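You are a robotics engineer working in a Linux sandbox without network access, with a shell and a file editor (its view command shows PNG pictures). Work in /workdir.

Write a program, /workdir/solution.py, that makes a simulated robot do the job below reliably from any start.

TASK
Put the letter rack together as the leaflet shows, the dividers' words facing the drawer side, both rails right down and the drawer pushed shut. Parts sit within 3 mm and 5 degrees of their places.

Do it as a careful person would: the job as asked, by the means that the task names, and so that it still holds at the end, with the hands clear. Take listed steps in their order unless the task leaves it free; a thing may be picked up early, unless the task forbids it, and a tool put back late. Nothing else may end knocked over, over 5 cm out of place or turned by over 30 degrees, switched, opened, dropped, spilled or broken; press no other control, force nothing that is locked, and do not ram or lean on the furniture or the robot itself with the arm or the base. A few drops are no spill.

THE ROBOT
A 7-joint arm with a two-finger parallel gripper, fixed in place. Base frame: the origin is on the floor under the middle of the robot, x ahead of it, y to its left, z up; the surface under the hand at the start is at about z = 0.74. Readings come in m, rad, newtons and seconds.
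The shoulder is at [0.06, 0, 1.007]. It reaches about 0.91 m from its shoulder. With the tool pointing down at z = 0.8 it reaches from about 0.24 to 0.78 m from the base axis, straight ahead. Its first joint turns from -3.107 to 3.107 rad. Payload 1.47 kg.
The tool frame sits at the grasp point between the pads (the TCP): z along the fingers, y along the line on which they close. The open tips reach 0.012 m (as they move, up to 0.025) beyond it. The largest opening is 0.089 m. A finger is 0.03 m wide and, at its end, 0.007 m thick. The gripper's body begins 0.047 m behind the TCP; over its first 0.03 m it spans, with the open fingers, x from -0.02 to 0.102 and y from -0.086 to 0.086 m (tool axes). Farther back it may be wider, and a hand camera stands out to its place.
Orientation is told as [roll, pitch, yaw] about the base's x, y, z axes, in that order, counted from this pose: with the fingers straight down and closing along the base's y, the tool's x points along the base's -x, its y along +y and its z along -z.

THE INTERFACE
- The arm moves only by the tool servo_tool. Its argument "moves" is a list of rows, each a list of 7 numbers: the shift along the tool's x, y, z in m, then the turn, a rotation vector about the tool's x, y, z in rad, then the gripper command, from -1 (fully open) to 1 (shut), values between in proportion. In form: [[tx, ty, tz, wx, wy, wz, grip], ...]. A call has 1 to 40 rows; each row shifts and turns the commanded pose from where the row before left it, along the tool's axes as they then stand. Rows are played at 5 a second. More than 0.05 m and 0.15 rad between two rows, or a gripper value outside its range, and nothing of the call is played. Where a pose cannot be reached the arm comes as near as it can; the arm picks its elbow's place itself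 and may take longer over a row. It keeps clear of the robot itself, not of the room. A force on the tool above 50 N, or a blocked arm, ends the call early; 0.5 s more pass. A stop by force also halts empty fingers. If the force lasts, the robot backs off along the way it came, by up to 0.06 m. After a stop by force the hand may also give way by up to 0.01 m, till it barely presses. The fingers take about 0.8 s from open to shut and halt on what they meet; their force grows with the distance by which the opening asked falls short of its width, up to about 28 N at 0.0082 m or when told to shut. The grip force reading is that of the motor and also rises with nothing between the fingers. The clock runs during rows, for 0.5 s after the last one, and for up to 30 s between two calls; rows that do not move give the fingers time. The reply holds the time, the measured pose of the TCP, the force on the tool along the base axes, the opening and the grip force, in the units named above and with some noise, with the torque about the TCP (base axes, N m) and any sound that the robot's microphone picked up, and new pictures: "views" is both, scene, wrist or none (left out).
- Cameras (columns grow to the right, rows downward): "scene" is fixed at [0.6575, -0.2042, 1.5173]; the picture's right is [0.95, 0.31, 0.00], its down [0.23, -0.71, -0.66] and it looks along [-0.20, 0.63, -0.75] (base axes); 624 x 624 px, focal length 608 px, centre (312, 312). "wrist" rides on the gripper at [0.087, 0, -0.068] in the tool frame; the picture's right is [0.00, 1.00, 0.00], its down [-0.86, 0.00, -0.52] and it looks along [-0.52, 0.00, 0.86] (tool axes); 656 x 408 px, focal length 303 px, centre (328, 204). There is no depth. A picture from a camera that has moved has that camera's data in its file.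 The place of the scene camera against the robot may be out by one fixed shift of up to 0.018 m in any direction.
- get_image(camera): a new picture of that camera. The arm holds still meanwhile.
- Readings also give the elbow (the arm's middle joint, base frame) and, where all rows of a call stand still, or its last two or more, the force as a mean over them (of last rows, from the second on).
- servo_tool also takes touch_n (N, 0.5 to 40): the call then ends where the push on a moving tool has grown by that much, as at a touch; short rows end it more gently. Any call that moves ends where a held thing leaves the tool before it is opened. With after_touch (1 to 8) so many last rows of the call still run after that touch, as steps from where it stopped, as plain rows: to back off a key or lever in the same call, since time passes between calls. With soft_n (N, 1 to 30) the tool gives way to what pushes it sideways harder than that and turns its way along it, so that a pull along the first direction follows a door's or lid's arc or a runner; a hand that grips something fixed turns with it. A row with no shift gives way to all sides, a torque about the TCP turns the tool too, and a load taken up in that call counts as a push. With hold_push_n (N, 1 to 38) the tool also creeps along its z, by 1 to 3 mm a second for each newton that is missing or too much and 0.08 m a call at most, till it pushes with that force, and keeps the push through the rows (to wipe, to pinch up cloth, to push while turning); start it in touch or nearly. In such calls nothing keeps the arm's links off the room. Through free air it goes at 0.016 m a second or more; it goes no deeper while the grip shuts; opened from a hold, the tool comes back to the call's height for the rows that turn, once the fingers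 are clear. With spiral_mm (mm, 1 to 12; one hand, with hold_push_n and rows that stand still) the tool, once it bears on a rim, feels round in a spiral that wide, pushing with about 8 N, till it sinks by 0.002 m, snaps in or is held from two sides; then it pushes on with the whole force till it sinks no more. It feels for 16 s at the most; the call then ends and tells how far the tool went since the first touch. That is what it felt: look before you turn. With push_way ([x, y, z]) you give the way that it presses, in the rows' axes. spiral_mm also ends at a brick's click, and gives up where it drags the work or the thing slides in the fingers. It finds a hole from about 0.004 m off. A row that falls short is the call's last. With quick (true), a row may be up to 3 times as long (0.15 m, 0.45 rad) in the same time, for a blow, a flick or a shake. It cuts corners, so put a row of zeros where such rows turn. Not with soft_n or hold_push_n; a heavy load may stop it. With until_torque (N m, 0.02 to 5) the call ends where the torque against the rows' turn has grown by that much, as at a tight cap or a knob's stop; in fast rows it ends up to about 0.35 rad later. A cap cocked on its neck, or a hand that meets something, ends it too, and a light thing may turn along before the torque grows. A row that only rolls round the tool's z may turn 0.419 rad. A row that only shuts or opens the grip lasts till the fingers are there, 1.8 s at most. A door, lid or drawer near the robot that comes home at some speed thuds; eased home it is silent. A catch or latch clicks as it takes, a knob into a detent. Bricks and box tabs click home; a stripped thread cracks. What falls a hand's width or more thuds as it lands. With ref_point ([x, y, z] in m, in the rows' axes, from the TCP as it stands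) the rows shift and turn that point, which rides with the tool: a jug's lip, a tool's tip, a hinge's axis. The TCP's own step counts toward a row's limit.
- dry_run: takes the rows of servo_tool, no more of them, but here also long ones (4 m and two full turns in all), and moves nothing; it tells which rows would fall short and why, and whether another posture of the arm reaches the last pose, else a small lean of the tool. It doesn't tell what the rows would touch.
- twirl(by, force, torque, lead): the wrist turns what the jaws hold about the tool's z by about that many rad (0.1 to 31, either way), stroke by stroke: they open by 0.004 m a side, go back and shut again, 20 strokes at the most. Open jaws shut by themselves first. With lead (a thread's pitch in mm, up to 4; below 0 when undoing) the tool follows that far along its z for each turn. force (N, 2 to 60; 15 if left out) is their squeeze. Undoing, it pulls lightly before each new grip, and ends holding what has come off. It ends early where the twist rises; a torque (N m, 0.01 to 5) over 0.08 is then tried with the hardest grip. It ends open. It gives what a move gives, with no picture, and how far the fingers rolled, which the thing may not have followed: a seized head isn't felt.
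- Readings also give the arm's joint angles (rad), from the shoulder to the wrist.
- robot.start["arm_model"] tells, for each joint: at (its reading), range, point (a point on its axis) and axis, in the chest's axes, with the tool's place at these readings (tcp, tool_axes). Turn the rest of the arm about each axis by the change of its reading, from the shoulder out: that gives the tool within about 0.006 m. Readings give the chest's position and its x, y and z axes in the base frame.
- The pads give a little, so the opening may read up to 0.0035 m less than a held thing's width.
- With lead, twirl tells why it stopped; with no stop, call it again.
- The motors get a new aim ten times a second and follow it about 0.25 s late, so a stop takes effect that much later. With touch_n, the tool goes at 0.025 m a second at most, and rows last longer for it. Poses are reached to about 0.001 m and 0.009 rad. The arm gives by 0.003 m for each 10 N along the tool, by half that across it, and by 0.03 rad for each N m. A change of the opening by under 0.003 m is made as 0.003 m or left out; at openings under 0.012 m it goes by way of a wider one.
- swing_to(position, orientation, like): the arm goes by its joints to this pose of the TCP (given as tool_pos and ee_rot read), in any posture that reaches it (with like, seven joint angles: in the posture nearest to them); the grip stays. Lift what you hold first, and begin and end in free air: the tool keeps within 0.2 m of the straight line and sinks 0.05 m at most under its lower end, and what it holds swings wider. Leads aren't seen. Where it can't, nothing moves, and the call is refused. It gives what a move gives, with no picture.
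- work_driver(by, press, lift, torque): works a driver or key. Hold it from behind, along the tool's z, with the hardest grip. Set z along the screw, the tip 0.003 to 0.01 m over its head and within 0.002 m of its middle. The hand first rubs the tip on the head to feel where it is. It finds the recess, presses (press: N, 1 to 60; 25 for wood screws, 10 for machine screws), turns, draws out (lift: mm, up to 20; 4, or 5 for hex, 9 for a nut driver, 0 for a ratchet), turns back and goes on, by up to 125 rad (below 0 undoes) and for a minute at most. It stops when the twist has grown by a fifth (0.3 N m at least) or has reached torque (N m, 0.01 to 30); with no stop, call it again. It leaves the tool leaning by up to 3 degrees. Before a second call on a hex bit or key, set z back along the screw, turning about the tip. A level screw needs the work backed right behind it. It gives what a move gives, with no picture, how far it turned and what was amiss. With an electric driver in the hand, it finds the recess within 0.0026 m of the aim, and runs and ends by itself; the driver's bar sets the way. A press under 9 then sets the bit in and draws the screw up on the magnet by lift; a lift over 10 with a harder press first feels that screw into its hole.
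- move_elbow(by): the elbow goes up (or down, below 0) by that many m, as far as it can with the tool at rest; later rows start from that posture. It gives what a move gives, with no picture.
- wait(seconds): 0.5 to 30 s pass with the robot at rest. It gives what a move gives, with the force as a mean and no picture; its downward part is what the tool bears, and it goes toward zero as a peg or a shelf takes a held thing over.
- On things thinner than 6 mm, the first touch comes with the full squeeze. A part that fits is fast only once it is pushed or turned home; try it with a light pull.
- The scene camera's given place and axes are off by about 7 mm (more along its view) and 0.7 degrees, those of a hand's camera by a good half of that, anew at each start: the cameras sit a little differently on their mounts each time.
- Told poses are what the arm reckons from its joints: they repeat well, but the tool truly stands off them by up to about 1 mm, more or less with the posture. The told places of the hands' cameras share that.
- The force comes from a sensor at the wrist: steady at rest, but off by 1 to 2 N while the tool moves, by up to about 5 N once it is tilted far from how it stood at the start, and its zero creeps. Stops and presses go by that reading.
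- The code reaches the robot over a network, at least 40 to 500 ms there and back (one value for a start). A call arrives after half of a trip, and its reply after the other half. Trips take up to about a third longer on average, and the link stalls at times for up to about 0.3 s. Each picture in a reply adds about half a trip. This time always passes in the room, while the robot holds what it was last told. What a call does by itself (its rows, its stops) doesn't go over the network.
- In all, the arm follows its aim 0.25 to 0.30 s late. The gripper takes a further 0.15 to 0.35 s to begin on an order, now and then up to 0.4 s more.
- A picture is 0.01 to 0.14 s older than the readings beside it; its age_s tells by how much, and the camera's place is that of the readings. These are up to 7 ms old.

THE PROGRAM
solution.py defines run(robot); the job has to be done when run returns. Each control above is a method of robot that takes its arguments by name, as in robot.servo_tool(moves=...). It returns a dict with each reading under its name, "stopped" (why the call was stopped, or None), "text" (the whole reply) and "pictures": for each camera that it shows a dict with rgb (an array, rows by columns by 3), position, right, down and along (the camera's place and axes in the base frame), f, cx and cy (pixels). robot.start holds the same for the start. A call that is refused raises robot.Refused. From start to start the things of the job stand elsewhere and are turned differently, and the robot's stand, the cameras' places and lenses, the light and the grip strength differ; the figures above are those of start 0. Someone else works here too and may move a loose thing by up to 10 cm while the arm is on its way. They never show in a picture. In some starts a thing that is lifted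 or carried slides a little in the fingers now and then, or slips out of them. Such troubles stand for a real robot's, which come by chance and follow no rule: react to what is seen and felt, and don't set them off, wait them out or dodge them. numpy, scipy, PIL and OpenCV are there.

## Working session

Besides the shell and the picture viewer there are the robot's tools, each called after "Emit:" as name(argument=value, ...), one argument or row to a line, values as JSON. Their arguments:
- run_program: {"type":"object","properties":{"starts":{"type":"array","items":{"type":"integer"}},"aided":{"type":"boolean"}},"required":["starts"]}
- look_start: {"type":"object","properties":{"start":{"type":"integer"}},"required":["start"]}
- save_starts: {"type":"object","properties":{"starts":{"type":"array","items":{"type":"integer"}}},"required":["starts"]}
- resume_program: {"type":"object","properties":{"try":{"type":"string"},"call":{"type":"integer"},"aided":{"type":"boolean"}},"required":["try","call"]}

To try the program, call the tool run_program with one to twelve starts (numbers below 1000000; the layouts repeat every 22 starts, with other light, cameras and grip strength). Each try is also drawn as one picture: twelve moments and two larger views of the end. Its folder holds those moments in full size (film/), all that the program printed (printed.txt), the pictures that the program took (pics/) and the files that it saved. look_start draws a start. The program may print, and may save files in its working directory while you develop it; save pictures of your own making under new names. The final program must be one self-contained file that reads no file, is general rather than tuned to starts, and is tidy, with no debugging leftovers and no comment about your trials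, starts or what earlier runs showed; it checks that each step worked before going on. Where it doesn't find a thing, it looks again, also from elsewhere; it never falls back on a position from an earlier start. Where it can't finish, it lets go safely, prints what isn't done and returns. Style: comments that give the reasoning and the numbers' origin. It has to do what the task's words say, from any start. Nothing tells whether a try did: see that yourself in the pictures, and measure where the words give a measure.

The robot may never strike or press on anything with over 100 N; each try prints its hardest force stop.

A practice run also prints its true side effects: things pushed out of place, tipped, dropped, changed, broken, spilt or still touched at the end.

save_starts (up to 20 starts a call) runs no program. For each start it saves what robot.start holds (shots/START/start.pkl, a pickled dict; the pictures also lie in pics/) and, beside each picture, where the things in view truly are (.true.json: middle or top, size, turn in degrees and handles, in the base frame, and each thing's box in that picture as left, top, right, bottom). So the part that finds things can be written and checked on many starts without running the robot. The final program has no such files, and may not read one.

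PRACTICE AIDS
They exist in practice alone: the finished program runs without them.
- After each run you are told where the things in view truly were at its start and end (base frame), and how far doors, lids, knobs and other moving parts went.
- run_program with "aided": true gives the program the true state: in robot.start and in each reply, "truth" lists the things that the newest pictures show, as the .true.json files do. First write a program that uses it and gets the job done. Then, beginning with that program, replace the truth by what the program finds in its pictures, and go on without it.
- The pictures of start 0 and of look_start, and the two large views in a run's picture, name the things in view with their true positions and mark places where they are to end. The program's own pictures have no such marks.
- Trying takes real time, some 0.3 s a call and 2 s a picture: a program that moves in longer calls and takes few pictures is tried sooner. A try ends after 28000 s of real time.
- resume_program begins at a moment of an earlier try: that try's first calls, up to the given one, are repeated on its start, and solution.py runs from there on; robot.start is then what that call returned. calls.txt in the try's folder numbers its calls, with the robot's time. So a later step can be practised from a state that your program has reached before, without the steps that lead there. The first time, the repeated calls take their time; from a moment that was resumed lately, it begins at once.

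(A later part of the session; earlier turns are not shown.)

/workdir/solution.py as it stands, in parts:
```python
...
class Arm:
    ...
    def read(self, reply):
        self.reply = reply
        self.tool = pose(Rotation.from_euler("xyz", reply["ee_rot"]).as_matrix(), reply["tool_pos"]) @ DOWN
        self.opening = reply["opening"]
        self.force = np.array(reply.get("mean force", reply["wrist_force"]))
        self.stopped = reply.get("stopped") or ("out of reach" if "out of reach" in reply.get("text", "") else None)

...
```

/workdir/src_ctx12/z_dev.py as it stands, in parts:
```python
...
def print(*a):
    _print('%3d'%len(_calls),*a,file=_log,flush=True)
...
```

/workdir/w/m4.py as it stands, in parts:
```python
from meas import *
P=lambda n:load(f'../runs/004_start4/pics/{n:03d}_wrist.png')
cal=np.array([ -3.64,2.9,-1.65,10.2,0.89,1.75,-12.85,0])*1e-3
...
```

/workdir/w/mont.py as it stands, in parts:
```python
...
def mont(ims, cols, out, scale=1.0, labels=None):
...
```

Emit:
run_program(
  starts=[156,157,158,159,160,161,162,163,164,165,166,167],
)

```text
start 156: the program ran to its end; ended at 927 s after 371 calls; force stops 0; side effects: none; picture: runs/057_start156/film.png
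truly, at the start (base frame, m): letter rack base middle [0.536, 0.372, 0.761], turned 56.0 degrees; red divider middle [0.364, 0.519, 0.784], turned -49.0 degrees; yellow divider middle [0.323, 0.483, 0.794], turned -49.0 degrees; green divider middle [0.448, 0.591, 0.804], turned -49.0 degrees; blue divider middle [0.406, 0.555, 0.814], turned -49.0 degrees; notched rail middle [0.716, 0.232, 0.766], turned 31.0 degrees; notched rail middle [0.742, 0.19, 0.766], turned 31.0 degrees; pen cup middle [0.853, 0.169, 0.783], turned -59.0 degrees; stamp drawer middle [0.747, 0.105, 0.759], turned -59.0 degrees
truly, at the end (base frame, m): letter rack base middle [0.454, 0.296, 0.761], turned 64.0 degrees; red divider middle [0.479, 0.245, 0.807], turned 64.0 degrees; yellow divider middle [0.452, 0.258, 0.817], turned 64.0 degrees; green divider middle [0.425, 0.271, 0.827], turned 64.0 degrees; blue divider middle [0.398, 0.284, 0.837], turned 64.0 degrees; notched rail middle [0.469, 0.328, 0.802], turned 154.0 degrees; notched rail middle [0.408, 0.202, 0.802], turned 155.0 degrees; pen cup middle [0.473, 0.382, 0.812], turned -126.0 degrees; stamp drawer middle [0.521, 0.358, 0.761], turned 64.0 degrees; divider tray middle [0.384, 0.533, 0.749], turned -49.0 degrees; leaflet middle [0.774, 0.561, 0.873], turned -40.0 degrees; fittings tray middle [0.765, 0.18, 0.749], turned -59.0 degrees
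Mishap: the green divider does not find its way in

start 157: the program ran to its end; ended at 985 s after 418 calls; force stops 0; side effects: none; picture: runs/057_start157/film.png
truly, at the start (base frame, m): letter rack base middle [0.528, 0.364, 0.761], turned -140.0 degrees; red divider middle [0.317, 0.56, 0.784], turned -27.0 degrees; yellow divider middle [0.293, 0.511, 0.794], turned -27.0 degrees; green divider middle [0.366, 0.659, 0.804], turned -27.0 degrees; blue divider middle [0.342, 0.61, 0.814], turned -27.0 degrees; notched rail middle [0.664, 0.274, 0.766], turned 45.0 degrees; notched rail middle [0.7, 0.239, 0.766], turned 45.0 degrees; pen cup middle [0.813, 0.245, 0.783], turned -45.0 degrees; stamp drawer middle [0.724, 0.158, 0.759], turned -45.0 degrees; divider tray middle [0.335, 0.596, 0.749], turned -27.0 degrees
truly, at the end (base frame, m): letter rack base middle [0.503, 0.297, 0.761], turned -129.0 degrees; red divider middle [0.49, 0.352, 0.807], turned -128.0 degrees; yellow divider middle [0.514, 0.333, 0.817], turned -128.0 degrees; green divider middle [0.537, 0.315, 0.827], turned -128.0 degrees; blue divider middle [0.561, 0.296, 0.837], turned -128.0 degrees; notched rail middle [0.482, 0.269, 0.802], turned 142.0 degrees; notched rail middle [0.569, 0.379, 0.802], turned -38.0 degrees; pen cup middle [0.466, 0.218, 0.812], turned -33.0 degrees; stamp drawer middle [0.423, 0.252, 0.761], turned -129.0 degrees; fittings tray middle [0.724, 0.235, 0.749], turned -45.0 degrees
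Mishap: the blue divider does not find its way in
Mishap: the red divider was stopped on its way down
Mishap: the drawer does not find its way in

start 158: the program ran to its end; ended at 614 s after 277 calls; force stops 0; side effects: none; picture: runs/057_start158/film.png
truly, at the start (base frame, m): letter rack base middle [0.487, 0.374, 0.761], turned -48.0 degrees; red divider middle [0.31, 0.559, 0.784], turned -46.0 degrees; yellow divider middle [0.271, 0.522, 0.794], turned -46.0 degrees; green divider middle [0.39, 0.635, 0.804], turned -46.0 degrees; blue divider middle [0.35, 0.597, 0.814], turned -46.0 degrees; notched rail middle [0.673, 0.254, 0.766], turned 37.0 degrees; notched rail middle [0.702, 0.214, 0.766], turned 37.0 degrees; pen cup middle [0.815, 0.204, 0.783], turned -53.0 degrees; stamp drawer middle [0.716, 0.13, 0.759], turned -53.0 degrees
truly, at the end (base frame, m): letter rack base middle [0.487, 0.375, 0.761], turned -48.0 degrees; red divider middle [0.431, 0.37, 0.807], turned -47.0 degrees; yellow divider middle [0.453, 0.39, 0.817], turned -47.0 degrees; green divider middle [0.475, 0.411, 0.827], turned -47.0 degrees; blue divider middle [0.497, 0.431, 0.837], turned -47.0 degrees; notched rail middle [0.511, 0.349, 0.802], turned 43.0 degrees; notched rail middle [0.416, 0.452, 0.802], turned 42.0 degrees; pen cup middle [0.56, 0.326, 0.812], turned -32.0 degrees; stamp drawer middle [0.52, 0.289, 0.761], turned -48.0 degrees; fittings tray middle [0.726, 0.206, 0.749], turned -53.0 degrees; leaflet middle [0.735, 0.594, 0.873], turned -39.0 degrees; divider tray middle [0.327, 0.565, 0.749], turned -46.0 degrees

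start 159: the program ran to its end; ended at 734 s after 306 calls; force stops 0; side effects: none; picture: runs/057_start159/film.png
truly, at the start (base frame, m): letter rack base middle [0.473, 0.474, 0.761], turned -73.0 degrees; red divider middle [0.248, 0.636, 0.784], turned -41.0 degrees; yellow divider middle [0.212, 0.595, 0.794], turned -41.0 degrees; green divider middle [0.321, 0.719, 0.804], turned -41.0 degrees; blue divider middle [0.285, 0.677, 0.814], turned -41.0 degrees; notched rail middle [0.652, 0.337, 0.766], turned 32.0 degrees; notched rail middle [0.679, 0.295, 0.766], turned 32.0 degrees; pen cup middle [0.791, 0.277, 0.783], turned -58.0 degrees; stamp drawer middle [0.686, 0.211, 0.759], turned -58.0 degrees; fittings tray middle [0.702, 0.286, 0.749], turned -58.0 degrees
truly, at the end (base frame, m): letter rack base middle [0.431, 0.405, 0.761], turned -98.0 degrees; red divider middle [0.391, 0.446, 0.807], turned -98.0 degrees; yellow divider middle [0.421, 0.442, 0.817], turned -98.0 degrees; green divider middle [0.451, 0.438, 0.827], turned -98.0 degrees; blue divider middle [0.48, 0.434, 0.837], turned -98.0 degrees; notched rail middle [0.445, 0.509, 0.802], turned -8.0 degrees; notched rail middle [0.427, 0.37, 0.802], turned -8.0 degrees; pen cup middle [0.439, 0.318, 0.812], turned -35.0 degrees; stamp drawer middle [0.385, 0.325, 0.761], turned -98.0 degrees; fittings tray middle [0.702, 0.286, 0.749], turned -58.0 degrees

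start 160: the program ran to its end; ended at 985 s after 384 calls; force stops 0; side effects: none; picture: runs/057_start160/film.png
truly, at the start (base frame, m): letter rack base middle [0.479, 0.394, 0.761], turned -123.0 degrees; red divider middle [0.298, 0.574, 0.784], turned -60.0 degrees; yellow divider middle [0.251, 0.547, 0.794], turned -60.0 degrees; green divider middle [0.393, 0.63, 0.804], turned -60.0 degrees; blue divider middle [0.346, 0.602, 0.814], turned -60.0 degrees; notched rail middle [0.677, 0.281, 0.766], turned 31.0 degrees; notched rail middle [0.703, 0.238, 0.766], turned 31.0 degrees; pen cup middle [0.814, 0.217, 0.783], turned -59.0 degrees; stamp drawer middle [0.708, 0.153, 0.759], turned -59.0 degrees; divider tray middle [0.333, 0.595, 0.749], turned -60.0 degrees
truly, at the end (base frame, m): letter rack base middle [0.483, 0.361, 0.761], turned -115.0 degrees; red divider middle [0.457, 0.412, 0.807], turned -115.0 degrees; yellow divider middle [0.485, 0.399, 0.817], turned -115.0 degrees; green divider middle [0.512, 0.386, 0.827], turned -116.0 degrees; blue divider middle [0.539, 0.373, 0.837], turned -116.0 degrees; notched rail middle [0.468, 0.329, 0.802], turned 155.0 degrees; notched rail middle [0.528, 0.455, 0.802], turned -25.0 degrees; pen cup middle [0.465, 0.275, 0.812], turned -31.0 degrees; stamp drawer middle [0.416, 0.299, 0.761], turned -115.0 degrees; fittings tray middle [0.726, 0.228, 0.749], turned -59.0 degrees; divider tray middle [0.321, 0.573, 0.749], turned -60.0 degrees
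Mishap: the green divider does not find its way in

start 161: the program ran to its end; ended at 883 s after 340 calls; force stops 0; side effects: none; picture: runs/057_start161/film.png
truly, at the start (base frame, m): letter rack base middle [0.595, 0.402, 0.761], turned 133.0 degrees; red divider middle [0.35, 0.534, 0.784], turned -42.0 degrees; yellow divider middle [0.313, 0.493, 0.794], turned -42.0 degrees; green divider middle [0.424, 0.616, 0.804], turned -42.0 degrees; blue divider middle [0.387, 0.575, 0.814], turned -42.0 degrees; notched rail middle [0.71, 0.219, 0.766], turned 47.0 degrees; notched rail middle [0.746, 0.185, 0.766], turned 47.0 degrees; pen cup middle [0.859, 0.196, 0.783], turned -43.0 degrees; stamp drawer middle [0.774, 0.105, 0.759], turned -43.0 degrees; divider tray middle [0.377, 0.564, 0.749], turned -42.0 degrees
truly, at the end (base frame, m): letter rack base middle [0.501, 0.224, 0.761], turned -153.0 degrees; red divider middle [0.511, 0.28, 0.807], turned -153.0 degrees; yellow divider middle [0.525, 0.254, 0.817], turned -153.0 degrees; green divider middle [0.539, 0.227, 0.827], turned -153.0 degrees; blue divider middle [0.553, 0.2, 0.837], turned -153.0 degrees; notched rail middle [0.47, 0.208, 0.802], turned -63.0 degrees; notched rail middle [0.594, 0.272, 0.802], turned -63.0 degrees; pen cup middle [0.435, 0.167, 0.812], turned -31.0 degrees; stamp drawer middle [0.409, 0.216, 0.761], turned -153.0 degrees; fittings tray middle [0.771, 0.182, 0.749], turned -43.0 degrees
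Mishap: the fingers did not find the base's recess
Mishap: the blue divider was stopped on its way down

start 162: the program ran to its end; ended at 842 s after 310 calls; force stops 0; side effects: none; picture: runs/057_start162/film.png
truly, at the start (base frame, m): letter rack base middle [0.556, 0.427, 0.761], turned -89.0 degrees; red divider middle [0.312, 0.583, 0.784], turned -51.0 degrees; yellow divider middle [0.269, 0.548, 0.794], turned -51.0 degrees; green divider middle [0.397, 0.652, 0.804], turned -51.0 degrees; blue divider middle [0.354, 0.617, 0.814], turned -51.0 degrees; notched rail middle [0.675, 0.27, 0.766], turned 42.0 degrees; notched rail middle [0.708, 0.233, 0.766], turned 42.0 degrees; pen cup middle [0.821, 0.233, 0.783], turned -48.0 degrees; stamp drawer middle [0.728, 0.151, 0.759], turned -48.0 degrees; fittings tray middle [0.732, 0.228, 0.749], turned -48.0 degrees
truly, at the end (base frame, m): letter rack base middle [0.5, 0.333, 0.761], turned -113.0 degrees; red divider middle [0.472, 0.383, 0.807], turned -113.0 degrees; yellow divider middle [0.5, 0.371, 0.817], turned -113.0 degrees; green divider middle [0.527, 0.36, 0.827], turned -113.0 degrees; blue divider middle [0.555, 0.348, 0.837], turned -113.0 degrees; notched rail middle [0.486, 0.301, 0.802], turned 157.0 degrees; notched rail middle [0.541, 0.43, 0.802], turned -23.0 degrees; pen cup middle [0.485, 0.247, 0.812], turned -40.0 degrees; stamp drawer middle [0.436, 0.268, 0.761], turned -113.0 degrees; fittings tray middle [0.733, 0.228, 0.749], turned -48.0 degrees

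start 163: the program ran to its end; ended at 710 s after 271 calls; force stops 0; side effects: none; picture: runs/057_start163/film.png
truly, at the start (base frame, m): letter rack base middle [0.684, 0.033, 0.761], turned 180.0 degrees; red divider middle [0.615, 0.255, 0.784], turned -86.0 degrees; yellow divider middle [0.561, 0.251, 0.794], turned -86.0 degrees; green divider middle [0.725, 0.262, 0.804], turned -86.0 degrees; blue divider middle [0.67, 0.259, 0.814], turned -86.0 degrees; notched rail middle [0.658, -0.225, 0.766], turned 6.0 degrees; notched rail middle [0.664, -0.274, 0.766], turned 6.0 degrees; pen cup middle [0.757, -0.339, 0.783], turned -84.0 degrees; stamp drawer middle [0.633, -0.353, 0.759], turned -84.0 degrees; divider tray middle [0.655, 0.258, 0.749], turned -86.0 degrees
truly, at the end (base frame, m): letter rack base middle [0.618, -0.041, 0.761], turned -157.0 degrees; red divider middle [0.633, 0.014, 0.807], turned -157.0 degrees; yellow divider middle [0.645, -0.014, 0.817], turned -158.0 degrees; green divider middle [0.656, -0.041, 0.827], turned -157.0 degrees; blue divider middle [0.668, -0.069, 0.837], turned -157.0 degrees; notched rail middle [0.586, -0.054, 0.802], turned 113.0 degrees; notched rail middle [0.716, -0.001, 0.802], turned -67.0 degrees; pen cup middle [0.548, -0.093, 0.812], turned -74.0 degrees; stamp drawer middle [0.527, -0.043, 0.761], turned -157.0 degrees; fittings tray middle [0.681, -0.293, 0.749], turned -84.0 degrees; divider tray middle [0.633, 0.25, 0.749], turned -86.0 degrees

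start 164: the program ran to its end; ended at 1687 s after 589 calls; force stops 0; side effects: none; picture: runs/057_start164/film.png
truly, at the start (base frame, m): letter rack base middle [0.559, 0.403, 0.761], turned 137.0 degrees; red divider middle [0.326, 0.562, 0.784], turned -41.0 degrees; yellow divider middle [0.289, 0.52, 0.794], turned -41.0 degrees; green divider middle [0.398, 0.645, 0.804], turned -41.0 degrees; blue divider middle [0.362, 0.603, 0.814], turned -41.0 degrees; notched rail middle [0.684, 0.233, 0.766], turned 57.0 degrees; notched rail middle [0.726, 0.206, 0.766], turned 57.0 degrees; pen cup middle [0.835, 0.237, 0.783], turned -33.0 degrees; stamp drawer middle [0.768, 0.132, 0.759], turned -33.0 degrees
truly, at the end (base frame, m): letter rack base middle [0.485, 0.249, 0.761], turned -151.0 degrees; red divider middle [0.493, 0.305, 0.807], turned -151.0 degrees; yellow divider middle [0.508, 0.279, 0.817], turned -151.0 degrees; green divider middle [0.523, 0.253, 0.827], turned -151.0 degrees; blue divider middle [0.537, 0.226, 0.837], turned -151.0 degrees; notched rail middle [0.454, 0.232, 0.802], turned -61.0 degrees; notched rail middle [0.577, 0.3, 0.802], turned -61.0 degrees; pen cup middle [0.42, 0.19, 0.812], turned -22.0 degrees; stamp drawer middle [0.395, 0.237, 0.761], turned -151.0 degrees; divider tray middle [0.351, 0.592, 0.749], turned -41.0 degrees; fittings tray middle [0.751, 0.208, 0.749], turned -33.0 degrees
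Mishap: the blue divider was stopped on its way down
Mishap: the hand was stopped on its way (stopped in row 6: the held thing left the tool; the commanded pose is now the measured one)
Mishap: the green divider does not find its way in
Mishap: the green divider does not find its way in
Mishap: the green divider does not find its way in
Mishap: the drawer does not find its way in
Mishap: the base is not where it was
Mishap: the hand was stopped on its way (stopped in row 27: the held thing left the tool; the commanded pose is now the measured one)

start 165: the program ran to its end; ended at 783 s after 323 calls; force stops 0; side effects: none; picture: runs/057_start165/film.png
truly, at the start (base frame, m): letter rack base middle [0.614, -0.042, 0.761], turned -8.0 degrees; red divider middle [0.619, 0.285, 0.784], turned -88.0 degrees; yellow divider middle [0.564, 0.282, 0.794], turned -88.0 degrees; green divider middle [0.729, 0.289, 0.804], turned -88.0 degrees; blue divider middle [0.674, 0.287, 0.814], turned -88.0 degrees; notched rail middle [0.676, -0.222, 0.766], turned -3.0 degrees; notched rail middle [0.673, -0.272, 0.766], turned -3.0 degrees; pen cup middle [0.754, -0.352, 0.783], turned -93.0 degrees; stamp drawer middle [0.63, -0.344, 0.759], turned -93.0 degrees
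truly, at the end (base frame, m): letter rack base middle [0.572, 0.014, 0.761], turned 25.0 degrees; red divider middle [0.56, -0.042, 0.807], turned 25.0 degrees; yellow divider middle [0.547, -0.015, 0.817], turned 25.0 degrees; green divider middle [0.534, 0.012, 0.827], turned 25.0 degrees; blue divider middle [0.521, 0.039, 0.837], turned 25.0 degrees; notched rail middle [0.477, -0.032, 0.802], turned -65.0 degrees; notched rail middle [0.603, 0.028, 0.802], turned -65.0 degrees; pen cup middle [0.64, 0.068, 0.812], turned -64.0 degrees; stamp drawer middle [0.663, 0.019, 0.761], turned 25.0 degrees; leaflet middle [0.932, -0.017, 0.873], turned -90.0 degrees; divider tray middle [0.66, 0.286, 0.749], turned -88.0 degrees; fittings tray middle [0.687, -0.294, 0.749], turned -93.0 degrees

start 166: the program ran to its end; ended at 1561 s after 656 calls; force stops 0; side effects: none; picture: runs/057_start166/film.png
truly, at the start (base frame, m): letter rack base middle [0.537, 0.468, 0.761], turned 99.0 degrees; red divider middle [0.254, 0.621, 0.784], turned -52.0 degrees; yellow divider middle [0.211, 0.587, 0.794], turned -52.0 degrees; green divider middle [0.341, 0.689, 0.804], turned -52.0 degrees; blue divider middle [0.298, 0.655, 0.814], turned -52.0 degrees; notched rail middle [0.654, 0.295, 0.766], turned 31.0 degrees; notched rail middle [0.68, 0.252, 0.766], turned 31.0 degrees; pen cup middle [0.791, 0.232, 0.783], turned -59.0 degrees; stamp drawer middle [0.685, 0.167, 0.759], turned -59.0 degrees; divider tray middle [0.286, 0.646, 0.749], turned -52.0 degrees
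truly, at the end (base frame, m): letter rack base middle [0.434, 0.328, 0.761], turned -151.0 degrees; red divider middle [0.443, 0.384, 0.807], turned -151.0 degrees; yellow divider middle [0.457, 0.358, 0.817], turned -151.0 degrees; green divider middle [0.472, 0.332, 0.827], turned -151.0 degrees; blue divider middle [0.394, 0.089, 0.743], turned 150.0 degrees; notched rail middle [0.526, 0.379, 0.802], turned 119.0 degrees; notched rail middle [0.403, 0.312, 0.802], turned 119.0 degrees; pen cup middle [0.369, 0.269, 0.812], turned -2.0 degrees; fittings tray middle [0.703, 0.243, 0.749], turned -59.0 degrees
Mishap: the green divider does not find its way in
Mishap: the yellow divider does not find its way in
Mishap: the red divider does not find its way in
Mishap: the first rail does not find its way in
Mishap: the pen cup is not where it was
Mishap: the blue divider is not in its place
Mishap: the rails hold the blue divider down
Mishap: the rails hold the blue divider down
Mishap: the rails hold the blue divider down
Mishap: the rails hold the blue divider down
Mishap: the rails hold the blue divider down
Mishap: the rails hold the blue divider down
Not done: not seen in place: blue divider

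start 167: the program ran to its end; ended at 1235 s after 483 calls; force stops 0; side effects: none; picture: runs/057_start167/film.png
truly, at the start (base frame, m): letter rack base middle [0.705, 0.002, 0.761], turned -17.0 degrees; red divider middle [0.624, 0.26, 0.784], turned -95.0 degrees; yellow divider middle [0.57, 0.265, 0.794], turned -95.0 degrees; green divider middle [0.734, 0.25, 0.804], turned -95.0 degrees; blue divider middle [0.679, 0.255, 0.814], turned -95.0 degrees; notched rail middle [0.647, -0.225, 0.766], turned 13.0 degrees; notched rail middle [0.658, -0.274, 0.766], turned 13.0 degrees; pen cup middle [0.757, -0.329, 0.783], turned -77.0 degrees; stamp drawer middle [0.636, -0.356, 0.759], turned -77.0 degrees; fittings tray middle [0.677, -0.29, 0.749], turned -77.0 degrees
truly, at the end (base frame, m): letter rack base middle [0.627, 0.037, 0.761], turned -2.0 degrees; red divider middle [0.59, -0.006, 0.807], turned -2.0 degrees; yellow divider middle [0.592, 0.023, 0.817], turned -2.0 degrees; green divider middle [0.593, 0.053, 0.827], turned -2.0 degrees; blue divider middle [0.594, 0.083, 0.837], turned -2.0 degrees; notched rail middle [0.662, 0.037, 0.802], turned 88.0 degrees; notched rail middle [0.523, 0.041, 0.802], turned 88.0 degrees; pen cup middle [0.713, 0.054, 0.812], turned -55.0 degrees; stamp drawer middle [0.711, 0.0, 0.761], turned -2.0 degrees; leaflet middle [0.961, 0.007, 0.873], turned -91.0 degrees; divider tray middle [0.638, 0.247, 0.749], turned -95.0 degrees; fittings tray middle [0.677, -0.291, 0.749], turned -78.0 degrees
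Mishap: the hand was stopped on its way (stopped in row 2: the held thing left the tool; the commanded pose is now the measured one)
Mishap: the hand was stopped on its way (stopped in row 3: the held thing left the tool; the commanded pose is now the measured one)
Mishap: the hand was stopped on its way (stopped in row 18: the held thing left the tool; the commanded pose is now the measured one)
```

View /workdir/runs/057_start166/film.png

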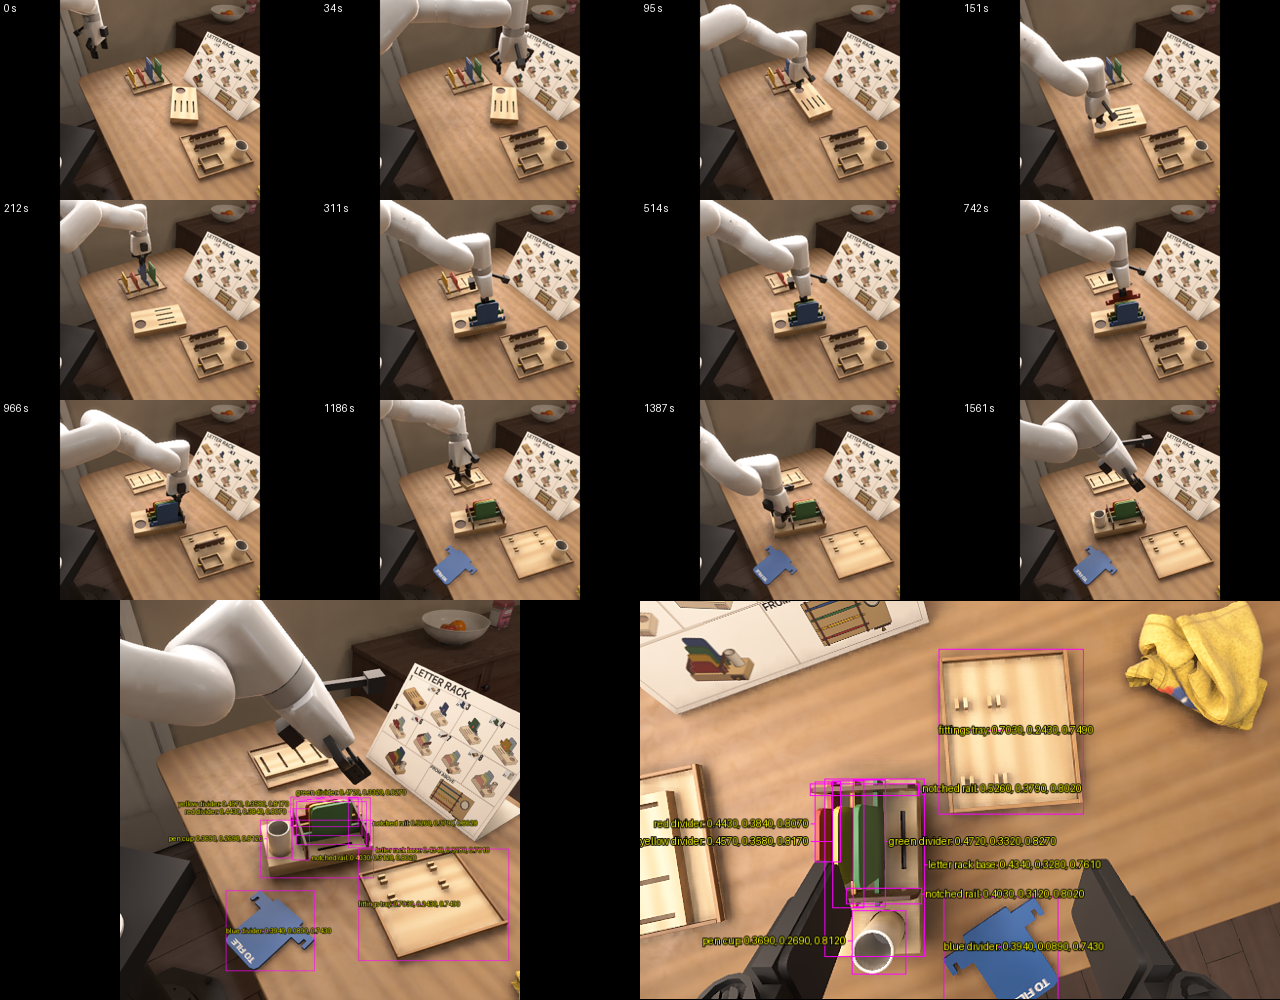

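```bash
cd /workdir; ls runs/057_start166/pics | grep png | tr '\n' ' ' | sed 's/_wrist.png//g'; echo; ls runs/057_start166/film; head -3 runs/057_start166/calls.txt; cat runs/057_start166/pics/$(ls runs/057_start166/pics | grep json | sed -n 5p) | head -30; cat w/mont.py
```

```text
000_scene.png 000 005 009 013 017 021 025 042 059 076 081 086 097 100 104 108 116 118 132 137 141 149 151 181 183 193 197 201 211 214 218 222 229 232 259 261 274 280 283 289 292 317 319 331 337 341 347 349 470 472 482 488 491 498 500 509 515 518 526 528 554 559 562 570 573 576 581 585 588 593 596 602 604 612 617 620 626 629 632 637 640 644 651 654 657 664 667 670 677 680 683 690 693 696 704 707 710 
00_0s.png
01_34s.png
02_95s.png
03_151s.png
04_212s.png
05_311s.png
06_514s.png
07_742s.png
08_966s.png
09_1186s.png
10_1387s.png
11_1561s.png
1 3.0 s swing_to
2 3.1 s dry_run
3 5.3 s servo_tool
{"position": [0.6015, 0.2748, 1.1768], "right": [0.4556, -0.8901, -0.0044], "down": [-0.889, -0.4548, -0.0542], "along": [0.0462, 0.0286, -0.9985], "f": 302.6, "cx": 328.0, "cy": 204.0, "age_s": 0.042}import sys, numpy as np
from PIL import Image, ImageDraw
def mont(ims, cols, out, scale=1.0, labels=None):
    ims=[Image.fromarray(i) if isinstance(i,np.ndarray) else (Image.open(i).convert('RGB') if isinstance(i,str) else i) for i in ims]
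    ims=[i.resize((int(i.width*scale),int(i.height*scale)),Image.LANCZOS) for i in ims]
    w=max(i.width for i in ims);h=max(i.height for i in ims)
    rows=(len(ims)+cols-1)//cols
    M=Image.new('RGB',(w*cols,h*rows))
    for k,i in enumerate(ims):
        M.paste(i,((k%cols)*w,(k//cols)*h))
        if labels: ImageDraw.Draw(M).text(((k%cols)*w+3,(k//cols)*h+3),str(labels[k]),fill=(0,255,0))
    M.save(out)
```

```bash
cd /workdir && awk '$2>=880 && $2<=1190' runs/057_start166/calls.txt | awk '{printf "%s:%s%s ", $1,$2,($4=="servo_tool"?"":"("$4")")}' | cut -c1-2500; echo; ls runs/057_start166/pics | wc -l; cd w; python - <<'EOF'
from mont import mont
d='/workdir/runs/057_start166/'
ns=['337','341','347','349','470','472','482','488']
mont([d+f'pics/{n}_wrist.png' for n in ns],2,'o.png',1.0,ns)
EOF
```

```text
354:880.4 355:881.6 356:882.9 357:884.1 358:885.4 359:886.6 360:887.9 361:889.1 362:890.4 363:891.7 364:892.9 365:894.2 366:895.4 367:896.7 368:897.9 369:899.2 370:900.4 371:901.7 372:903.1 373:904.4 374:905.6 375:907.0 376:908.2 377:909.5 378:910.7 379:912.0 380:913.2 381:914.4 382:915.7 383:916.9 384:918.1 385:919.4 386:920.6 387:921.9 388:923.1 389:924.3 390:925.6 391:926.8 392:928.0 393:931.4 394:932.9 395:934.7 396:936.1 397:937.6 398:940.0 399:941.4 400:942.8 401:945.5 402:948.9 403:953.4 404:955.0 405:960.1 406:965.9 407:967.1 408:969.4 409:971.7(dry_run) 410:996.0 411:997.2 412:998.3 413:1002.6 414:1004.3 415:1005.6 416:1007.0 417:1008.7 418:1010.8(dry_run) 419:1032.0 420:1033.0 421:1035.6 422:1036.6 423:1037.7 424:1038.5 425:1041.2 426:1044.6 427:1045.9 428:1047.4 429:1048.6 430:1052.5 431:1054.5 432:1055.6 433:1057.8 434:1058.1(dry_run) 435:1059.2 436:1063.0 437:1065.2 438:1066.3 439:1066.5(dry_run) 440:1071.4 441:1072.4 442:1076.2 443:1077.7 444:1079.3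 445:1082.3(dry_run) 446:1107.4 447:1108.5 448:1111.0 449:1112.1 450:1113.2 451:1115.8 452:1119.3 453:1120.5 454:1121.9 455:1123.2 456:1127.0 457:1129.0 458:1130.0 459:1132.1 460:1132.3(dry_run) 461:1133.6 462:1138.6 463:1142.0 464:1143.0 465:1143.3(dry_run) 466:1148.1 467:1149.2 468:1153.0 469:1155.0 470:1156.6 471:1159.3(dry_run) 472:1186.2 

196
```

View /workdir/w/o.png

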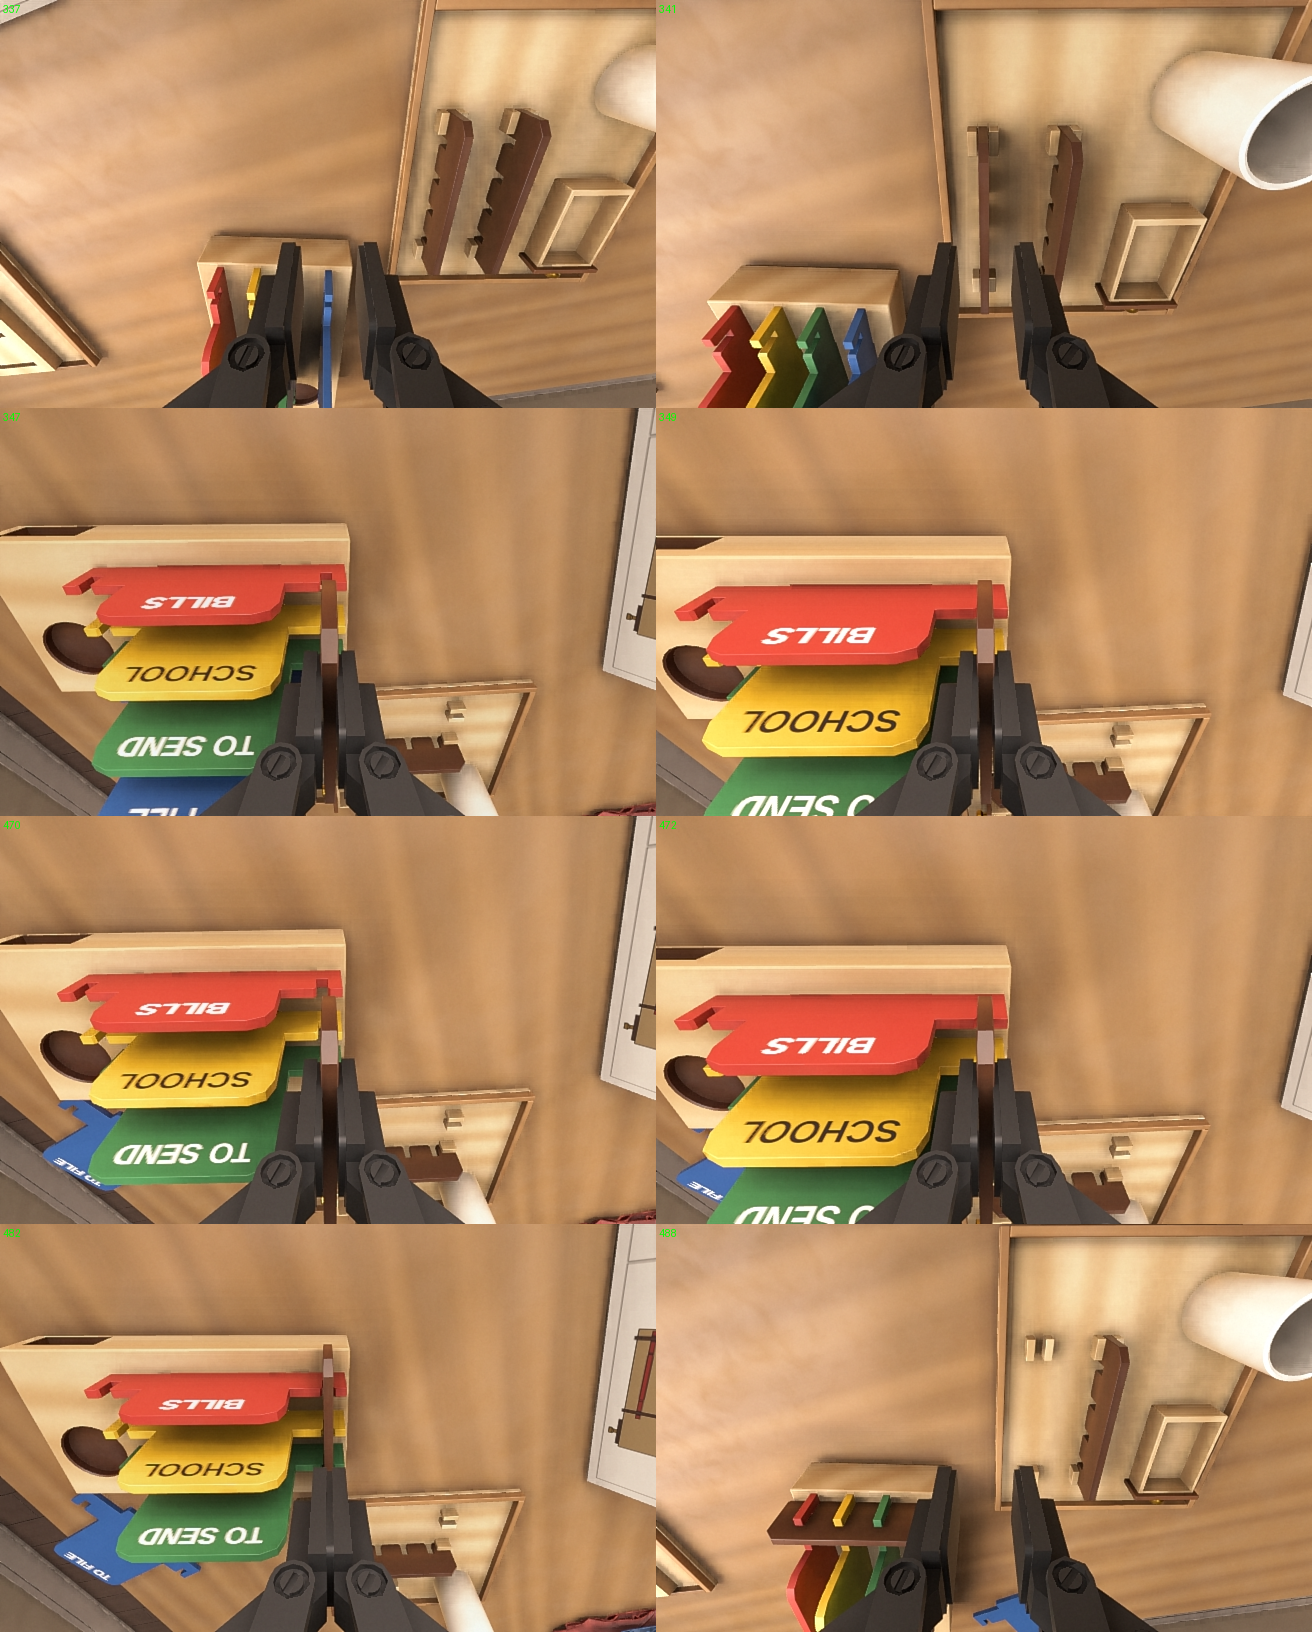

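```bash
cd /workdir; ls; ls src w | head -100; wc -l src/*.py solution.py; cmp solution.py w/final_v2.py && echo same
```

```text
build.py
pics
runs
shots
solution.py
src
src_ctx10
src_ctx11
src_ctx12
src_ctx4
src_ctx8
src_ctx9
start0
w
src:
a_geom.py
b_shapes.py
c_vision.py
d_arm.py
e_kit.py
f_bench.py
g_setup.py
h_handling.py
i_job.py
z_dev.py

w:
_all.py
a.png
a.txt
all.txt
b.png
b.txt
brown.pkl
c.png
cal4.pkl
calls.py
cases.txt
ck.py
ctx.py
data.py
drill_drop.py
drill_lean.py
drill_onend.py
drill_raildrop.py
drill_two.py
e1.py
e10.py
e2.py
e3.py
e4.py
e5.py
e6.py
e7.py
e8.py
e9.py
ed.py
end048.txt
endchk.py
ends.pkl
exp1.py
exp_head.py
final_v1.py
final_v2.py
floor.py
k1.py
lib.py
m0.png
m1.py
m12.png
m18.png
m2.py
m3.py
m4.py
m6.png
meas.py
mont.py
o.png
o1.png
o1.txt
o2.png
o2.txt
pulls.py
q.py
reach_all.pkl
showfit.py
state.py
sum.sh
t1.py
t10.py
t11.py
t12.py
t13.py
t14.py
t15.py
t16.py
t17.py
t18.py
t19.py
t2.py
t20.py
t21.py
t22.py
t23.py
t24.py
t25.py
t26.py
t27.py
t28.py
t3.py
t4.py
t40.py
t41.py
t42.py
   126 src/a_geom.py
   252 src/b_shapes.py
   410 src/c_vision.py
   157 src/d_arm.py
   120 src/e_kit.py
   439 src/f_bench.py
   175 src/g_setup.py
   416 src/h_handling.py
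   324 src/i_job.py
    62 src/z_dev.py
  2384 solution.py
  4865 total
same
```

```bash
cd /workdir; python -c "import ast;ast.parse(open('solution.py').read());print('parses')"; grep -nE "open\(|pickle|\.load\(|truth" solution.py | head; ls runs | tail -14; d=$(ls -d runs/*057* | head -1); ls $d; for p in $(find runs -path '*057*' -name printed.txt | sort); do echo "== $p"; cat $p | cut -c1-170 | head -14; done; head -30 w/endchk.py; head -c 700 w/end048.txt
```

```text
parses
055_start23
056_start23
057_start156
057_start157
057_start158
057_start159
057_start160
057_start161
057_start162
057_start163
057_start164
057_start165
057_start166
057_start167
calls.txt
film
film.png
pics
printed.txt
solution.py
== runs/057_start156/printed.txt
Mishap: the green divider does not find its way in
== runs/057_start157/printed.txt
Mishap: the blue divider does not find its way in
Mishap: the red divider was stopped on its way down
Mishap: the drawer does not find its way in
== runs/057_start158/printed.txt
== runs/057_start159/printed.txt
== runs/057_start160/printed.txt
Mishap: the green divider does not find its way in
== runs/057_start161/printed.txt
Mishap: the fingers did not find the base's recess
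Mishap: the blue divider was stopped on its way down
== runs/057_start162/printed.txt
== runs/057_start163/printed.txt
== runs/057_start164/printed.txt
Mishap: the blue divider was stopped on its way down
Mishap: the hand was stopped on its way (stopped in row 6: the held thing left the tool; the commanded pose is now the measured one)
Mishap: the green divider does not find its way in
Mishap: the green divider does not find its way in
Mishap: the green divider does not find its way in
Mishap: the drawer does not find its way in
Mishap: the base is not where it was
Mishap: the hand was stopped on its way (stopped in row 27: the held thing left the tool; the commanded pose is now the measured one)
== runs/057_start165/printed.txt
== runs/057_start166/printed.txt
Mishap: the green divider does not find its way in
Mishap: the yellow divider does not find its way in
Mishap: the red divider does not find its way in
Mishap: the first rail does not find its way in
Mishap: the pen cup is not where it was
Mishap: the blue divider is not in its place
Mishap: the rails hold the blue divider down
Mishap: the rails hold the blue divider down
Mishap: the rails hold the blue divider down
Mishap: the rails hold the blue divider down
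Mishap: the rails hold the blue divider down
Mishap: the rails hold the blue divider down
Not done: not seen in place: blue divider
== runs/057_start167/printed.txt
Mishap: the hand was stopped on its way (stopped in row 2: the held thing left the tool; the commanded pose is now the measured one)
Mishap: the hand was stopped on its way (stopped in row 3: the held thing left the tool; the commanded pose is now the measured one)
Mishap: the hand was stopped on its way (stopped in row 18: the held thing left the tool; the commanded pose is now the measured one)
import numpy as np,sys
# start: base(x,y,deg) red yellow green blue railA railB cup drawer (x,y,z,deg)
def chk(name,line):
    v=[list(map(float,p.split())) for p in line.split(';')]
    bx,by,a=v[0]; c,s=np.cos(np.radians(a)),np.sin(np.radians(a))
    def loc(p): dx,dy=p[0]-bx,p[1]-by; return np.array([c*dx+s*dy,-s*dx+c*dy,p[2]])*1000
    want=[(-35,-45,807),(-35,-15,817),(-35,15,827),(-35,45,837),None,None,(85.6,20,812),(85.7,-34,761)]
    out=[];ang=[]
    for k,(p,w) in enumerate(zip(v[1:],want)):
        l=loc(p)
        if w is None: w=(35 if l[0]>-35 else -105,0,802); ang.append((p[3]-a-90+90)%180-90)
        elif k!=6: ang.append((p[3]-a+180)%360-180)
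        out.append(np.linalg.norm(l-w))
    print(name,'mm',np.round(out,1),'max deg',max(map(abs,ang)))
for l in open(sys.argv[1]):
    if l.strip(): chk(*l.split(':'))
136:.488 .375 -47;.431 .37 .807 -47;.453 .39 .817 -47;.475 .41 .827 -47;.497 .431 .837 -47;.511 .349 .802 43;.417 .451 .802 43;.56 .325 .812 0;.52 .289 .761 -47
137:.429 .402 -99;.389 .444 .807 -99;.419 .439 .817 -99;.449 .435 .827 -99;.478 .43 .837 -99;.423 .368 .802 -9;.444 .506 .802 -9;.436 .316 .812 0;.382 .323 .761 -99
138:.483 .36 -116;.457 .411 .807 -116;.485 .398 .817 -116;.512 .386 .827 -116;.539 .373 .837 -116;.529 .455 .802 155;.468 .329 .802 -25;.465 .275 .812 0;.416 .298 .761 -116
139:.48 .217 -149;.487 .274 .807 -149;.502 .248 .817 -149;.518 .223 .827 -149;.533 .197 .837 -149;.45 .2 .802 -59;.57 .272 .802 -59;.417 .157 .812 0;.389 .203 .761 -149
140:.486 .346 -95;.445 .384 .807
```

```bash
cd /workdir; cmp solution.py runs/057_start167/solution.py && echo "solution.py is the version tried in run 057"
```

```text
solution.py is the version tried in run 057
```

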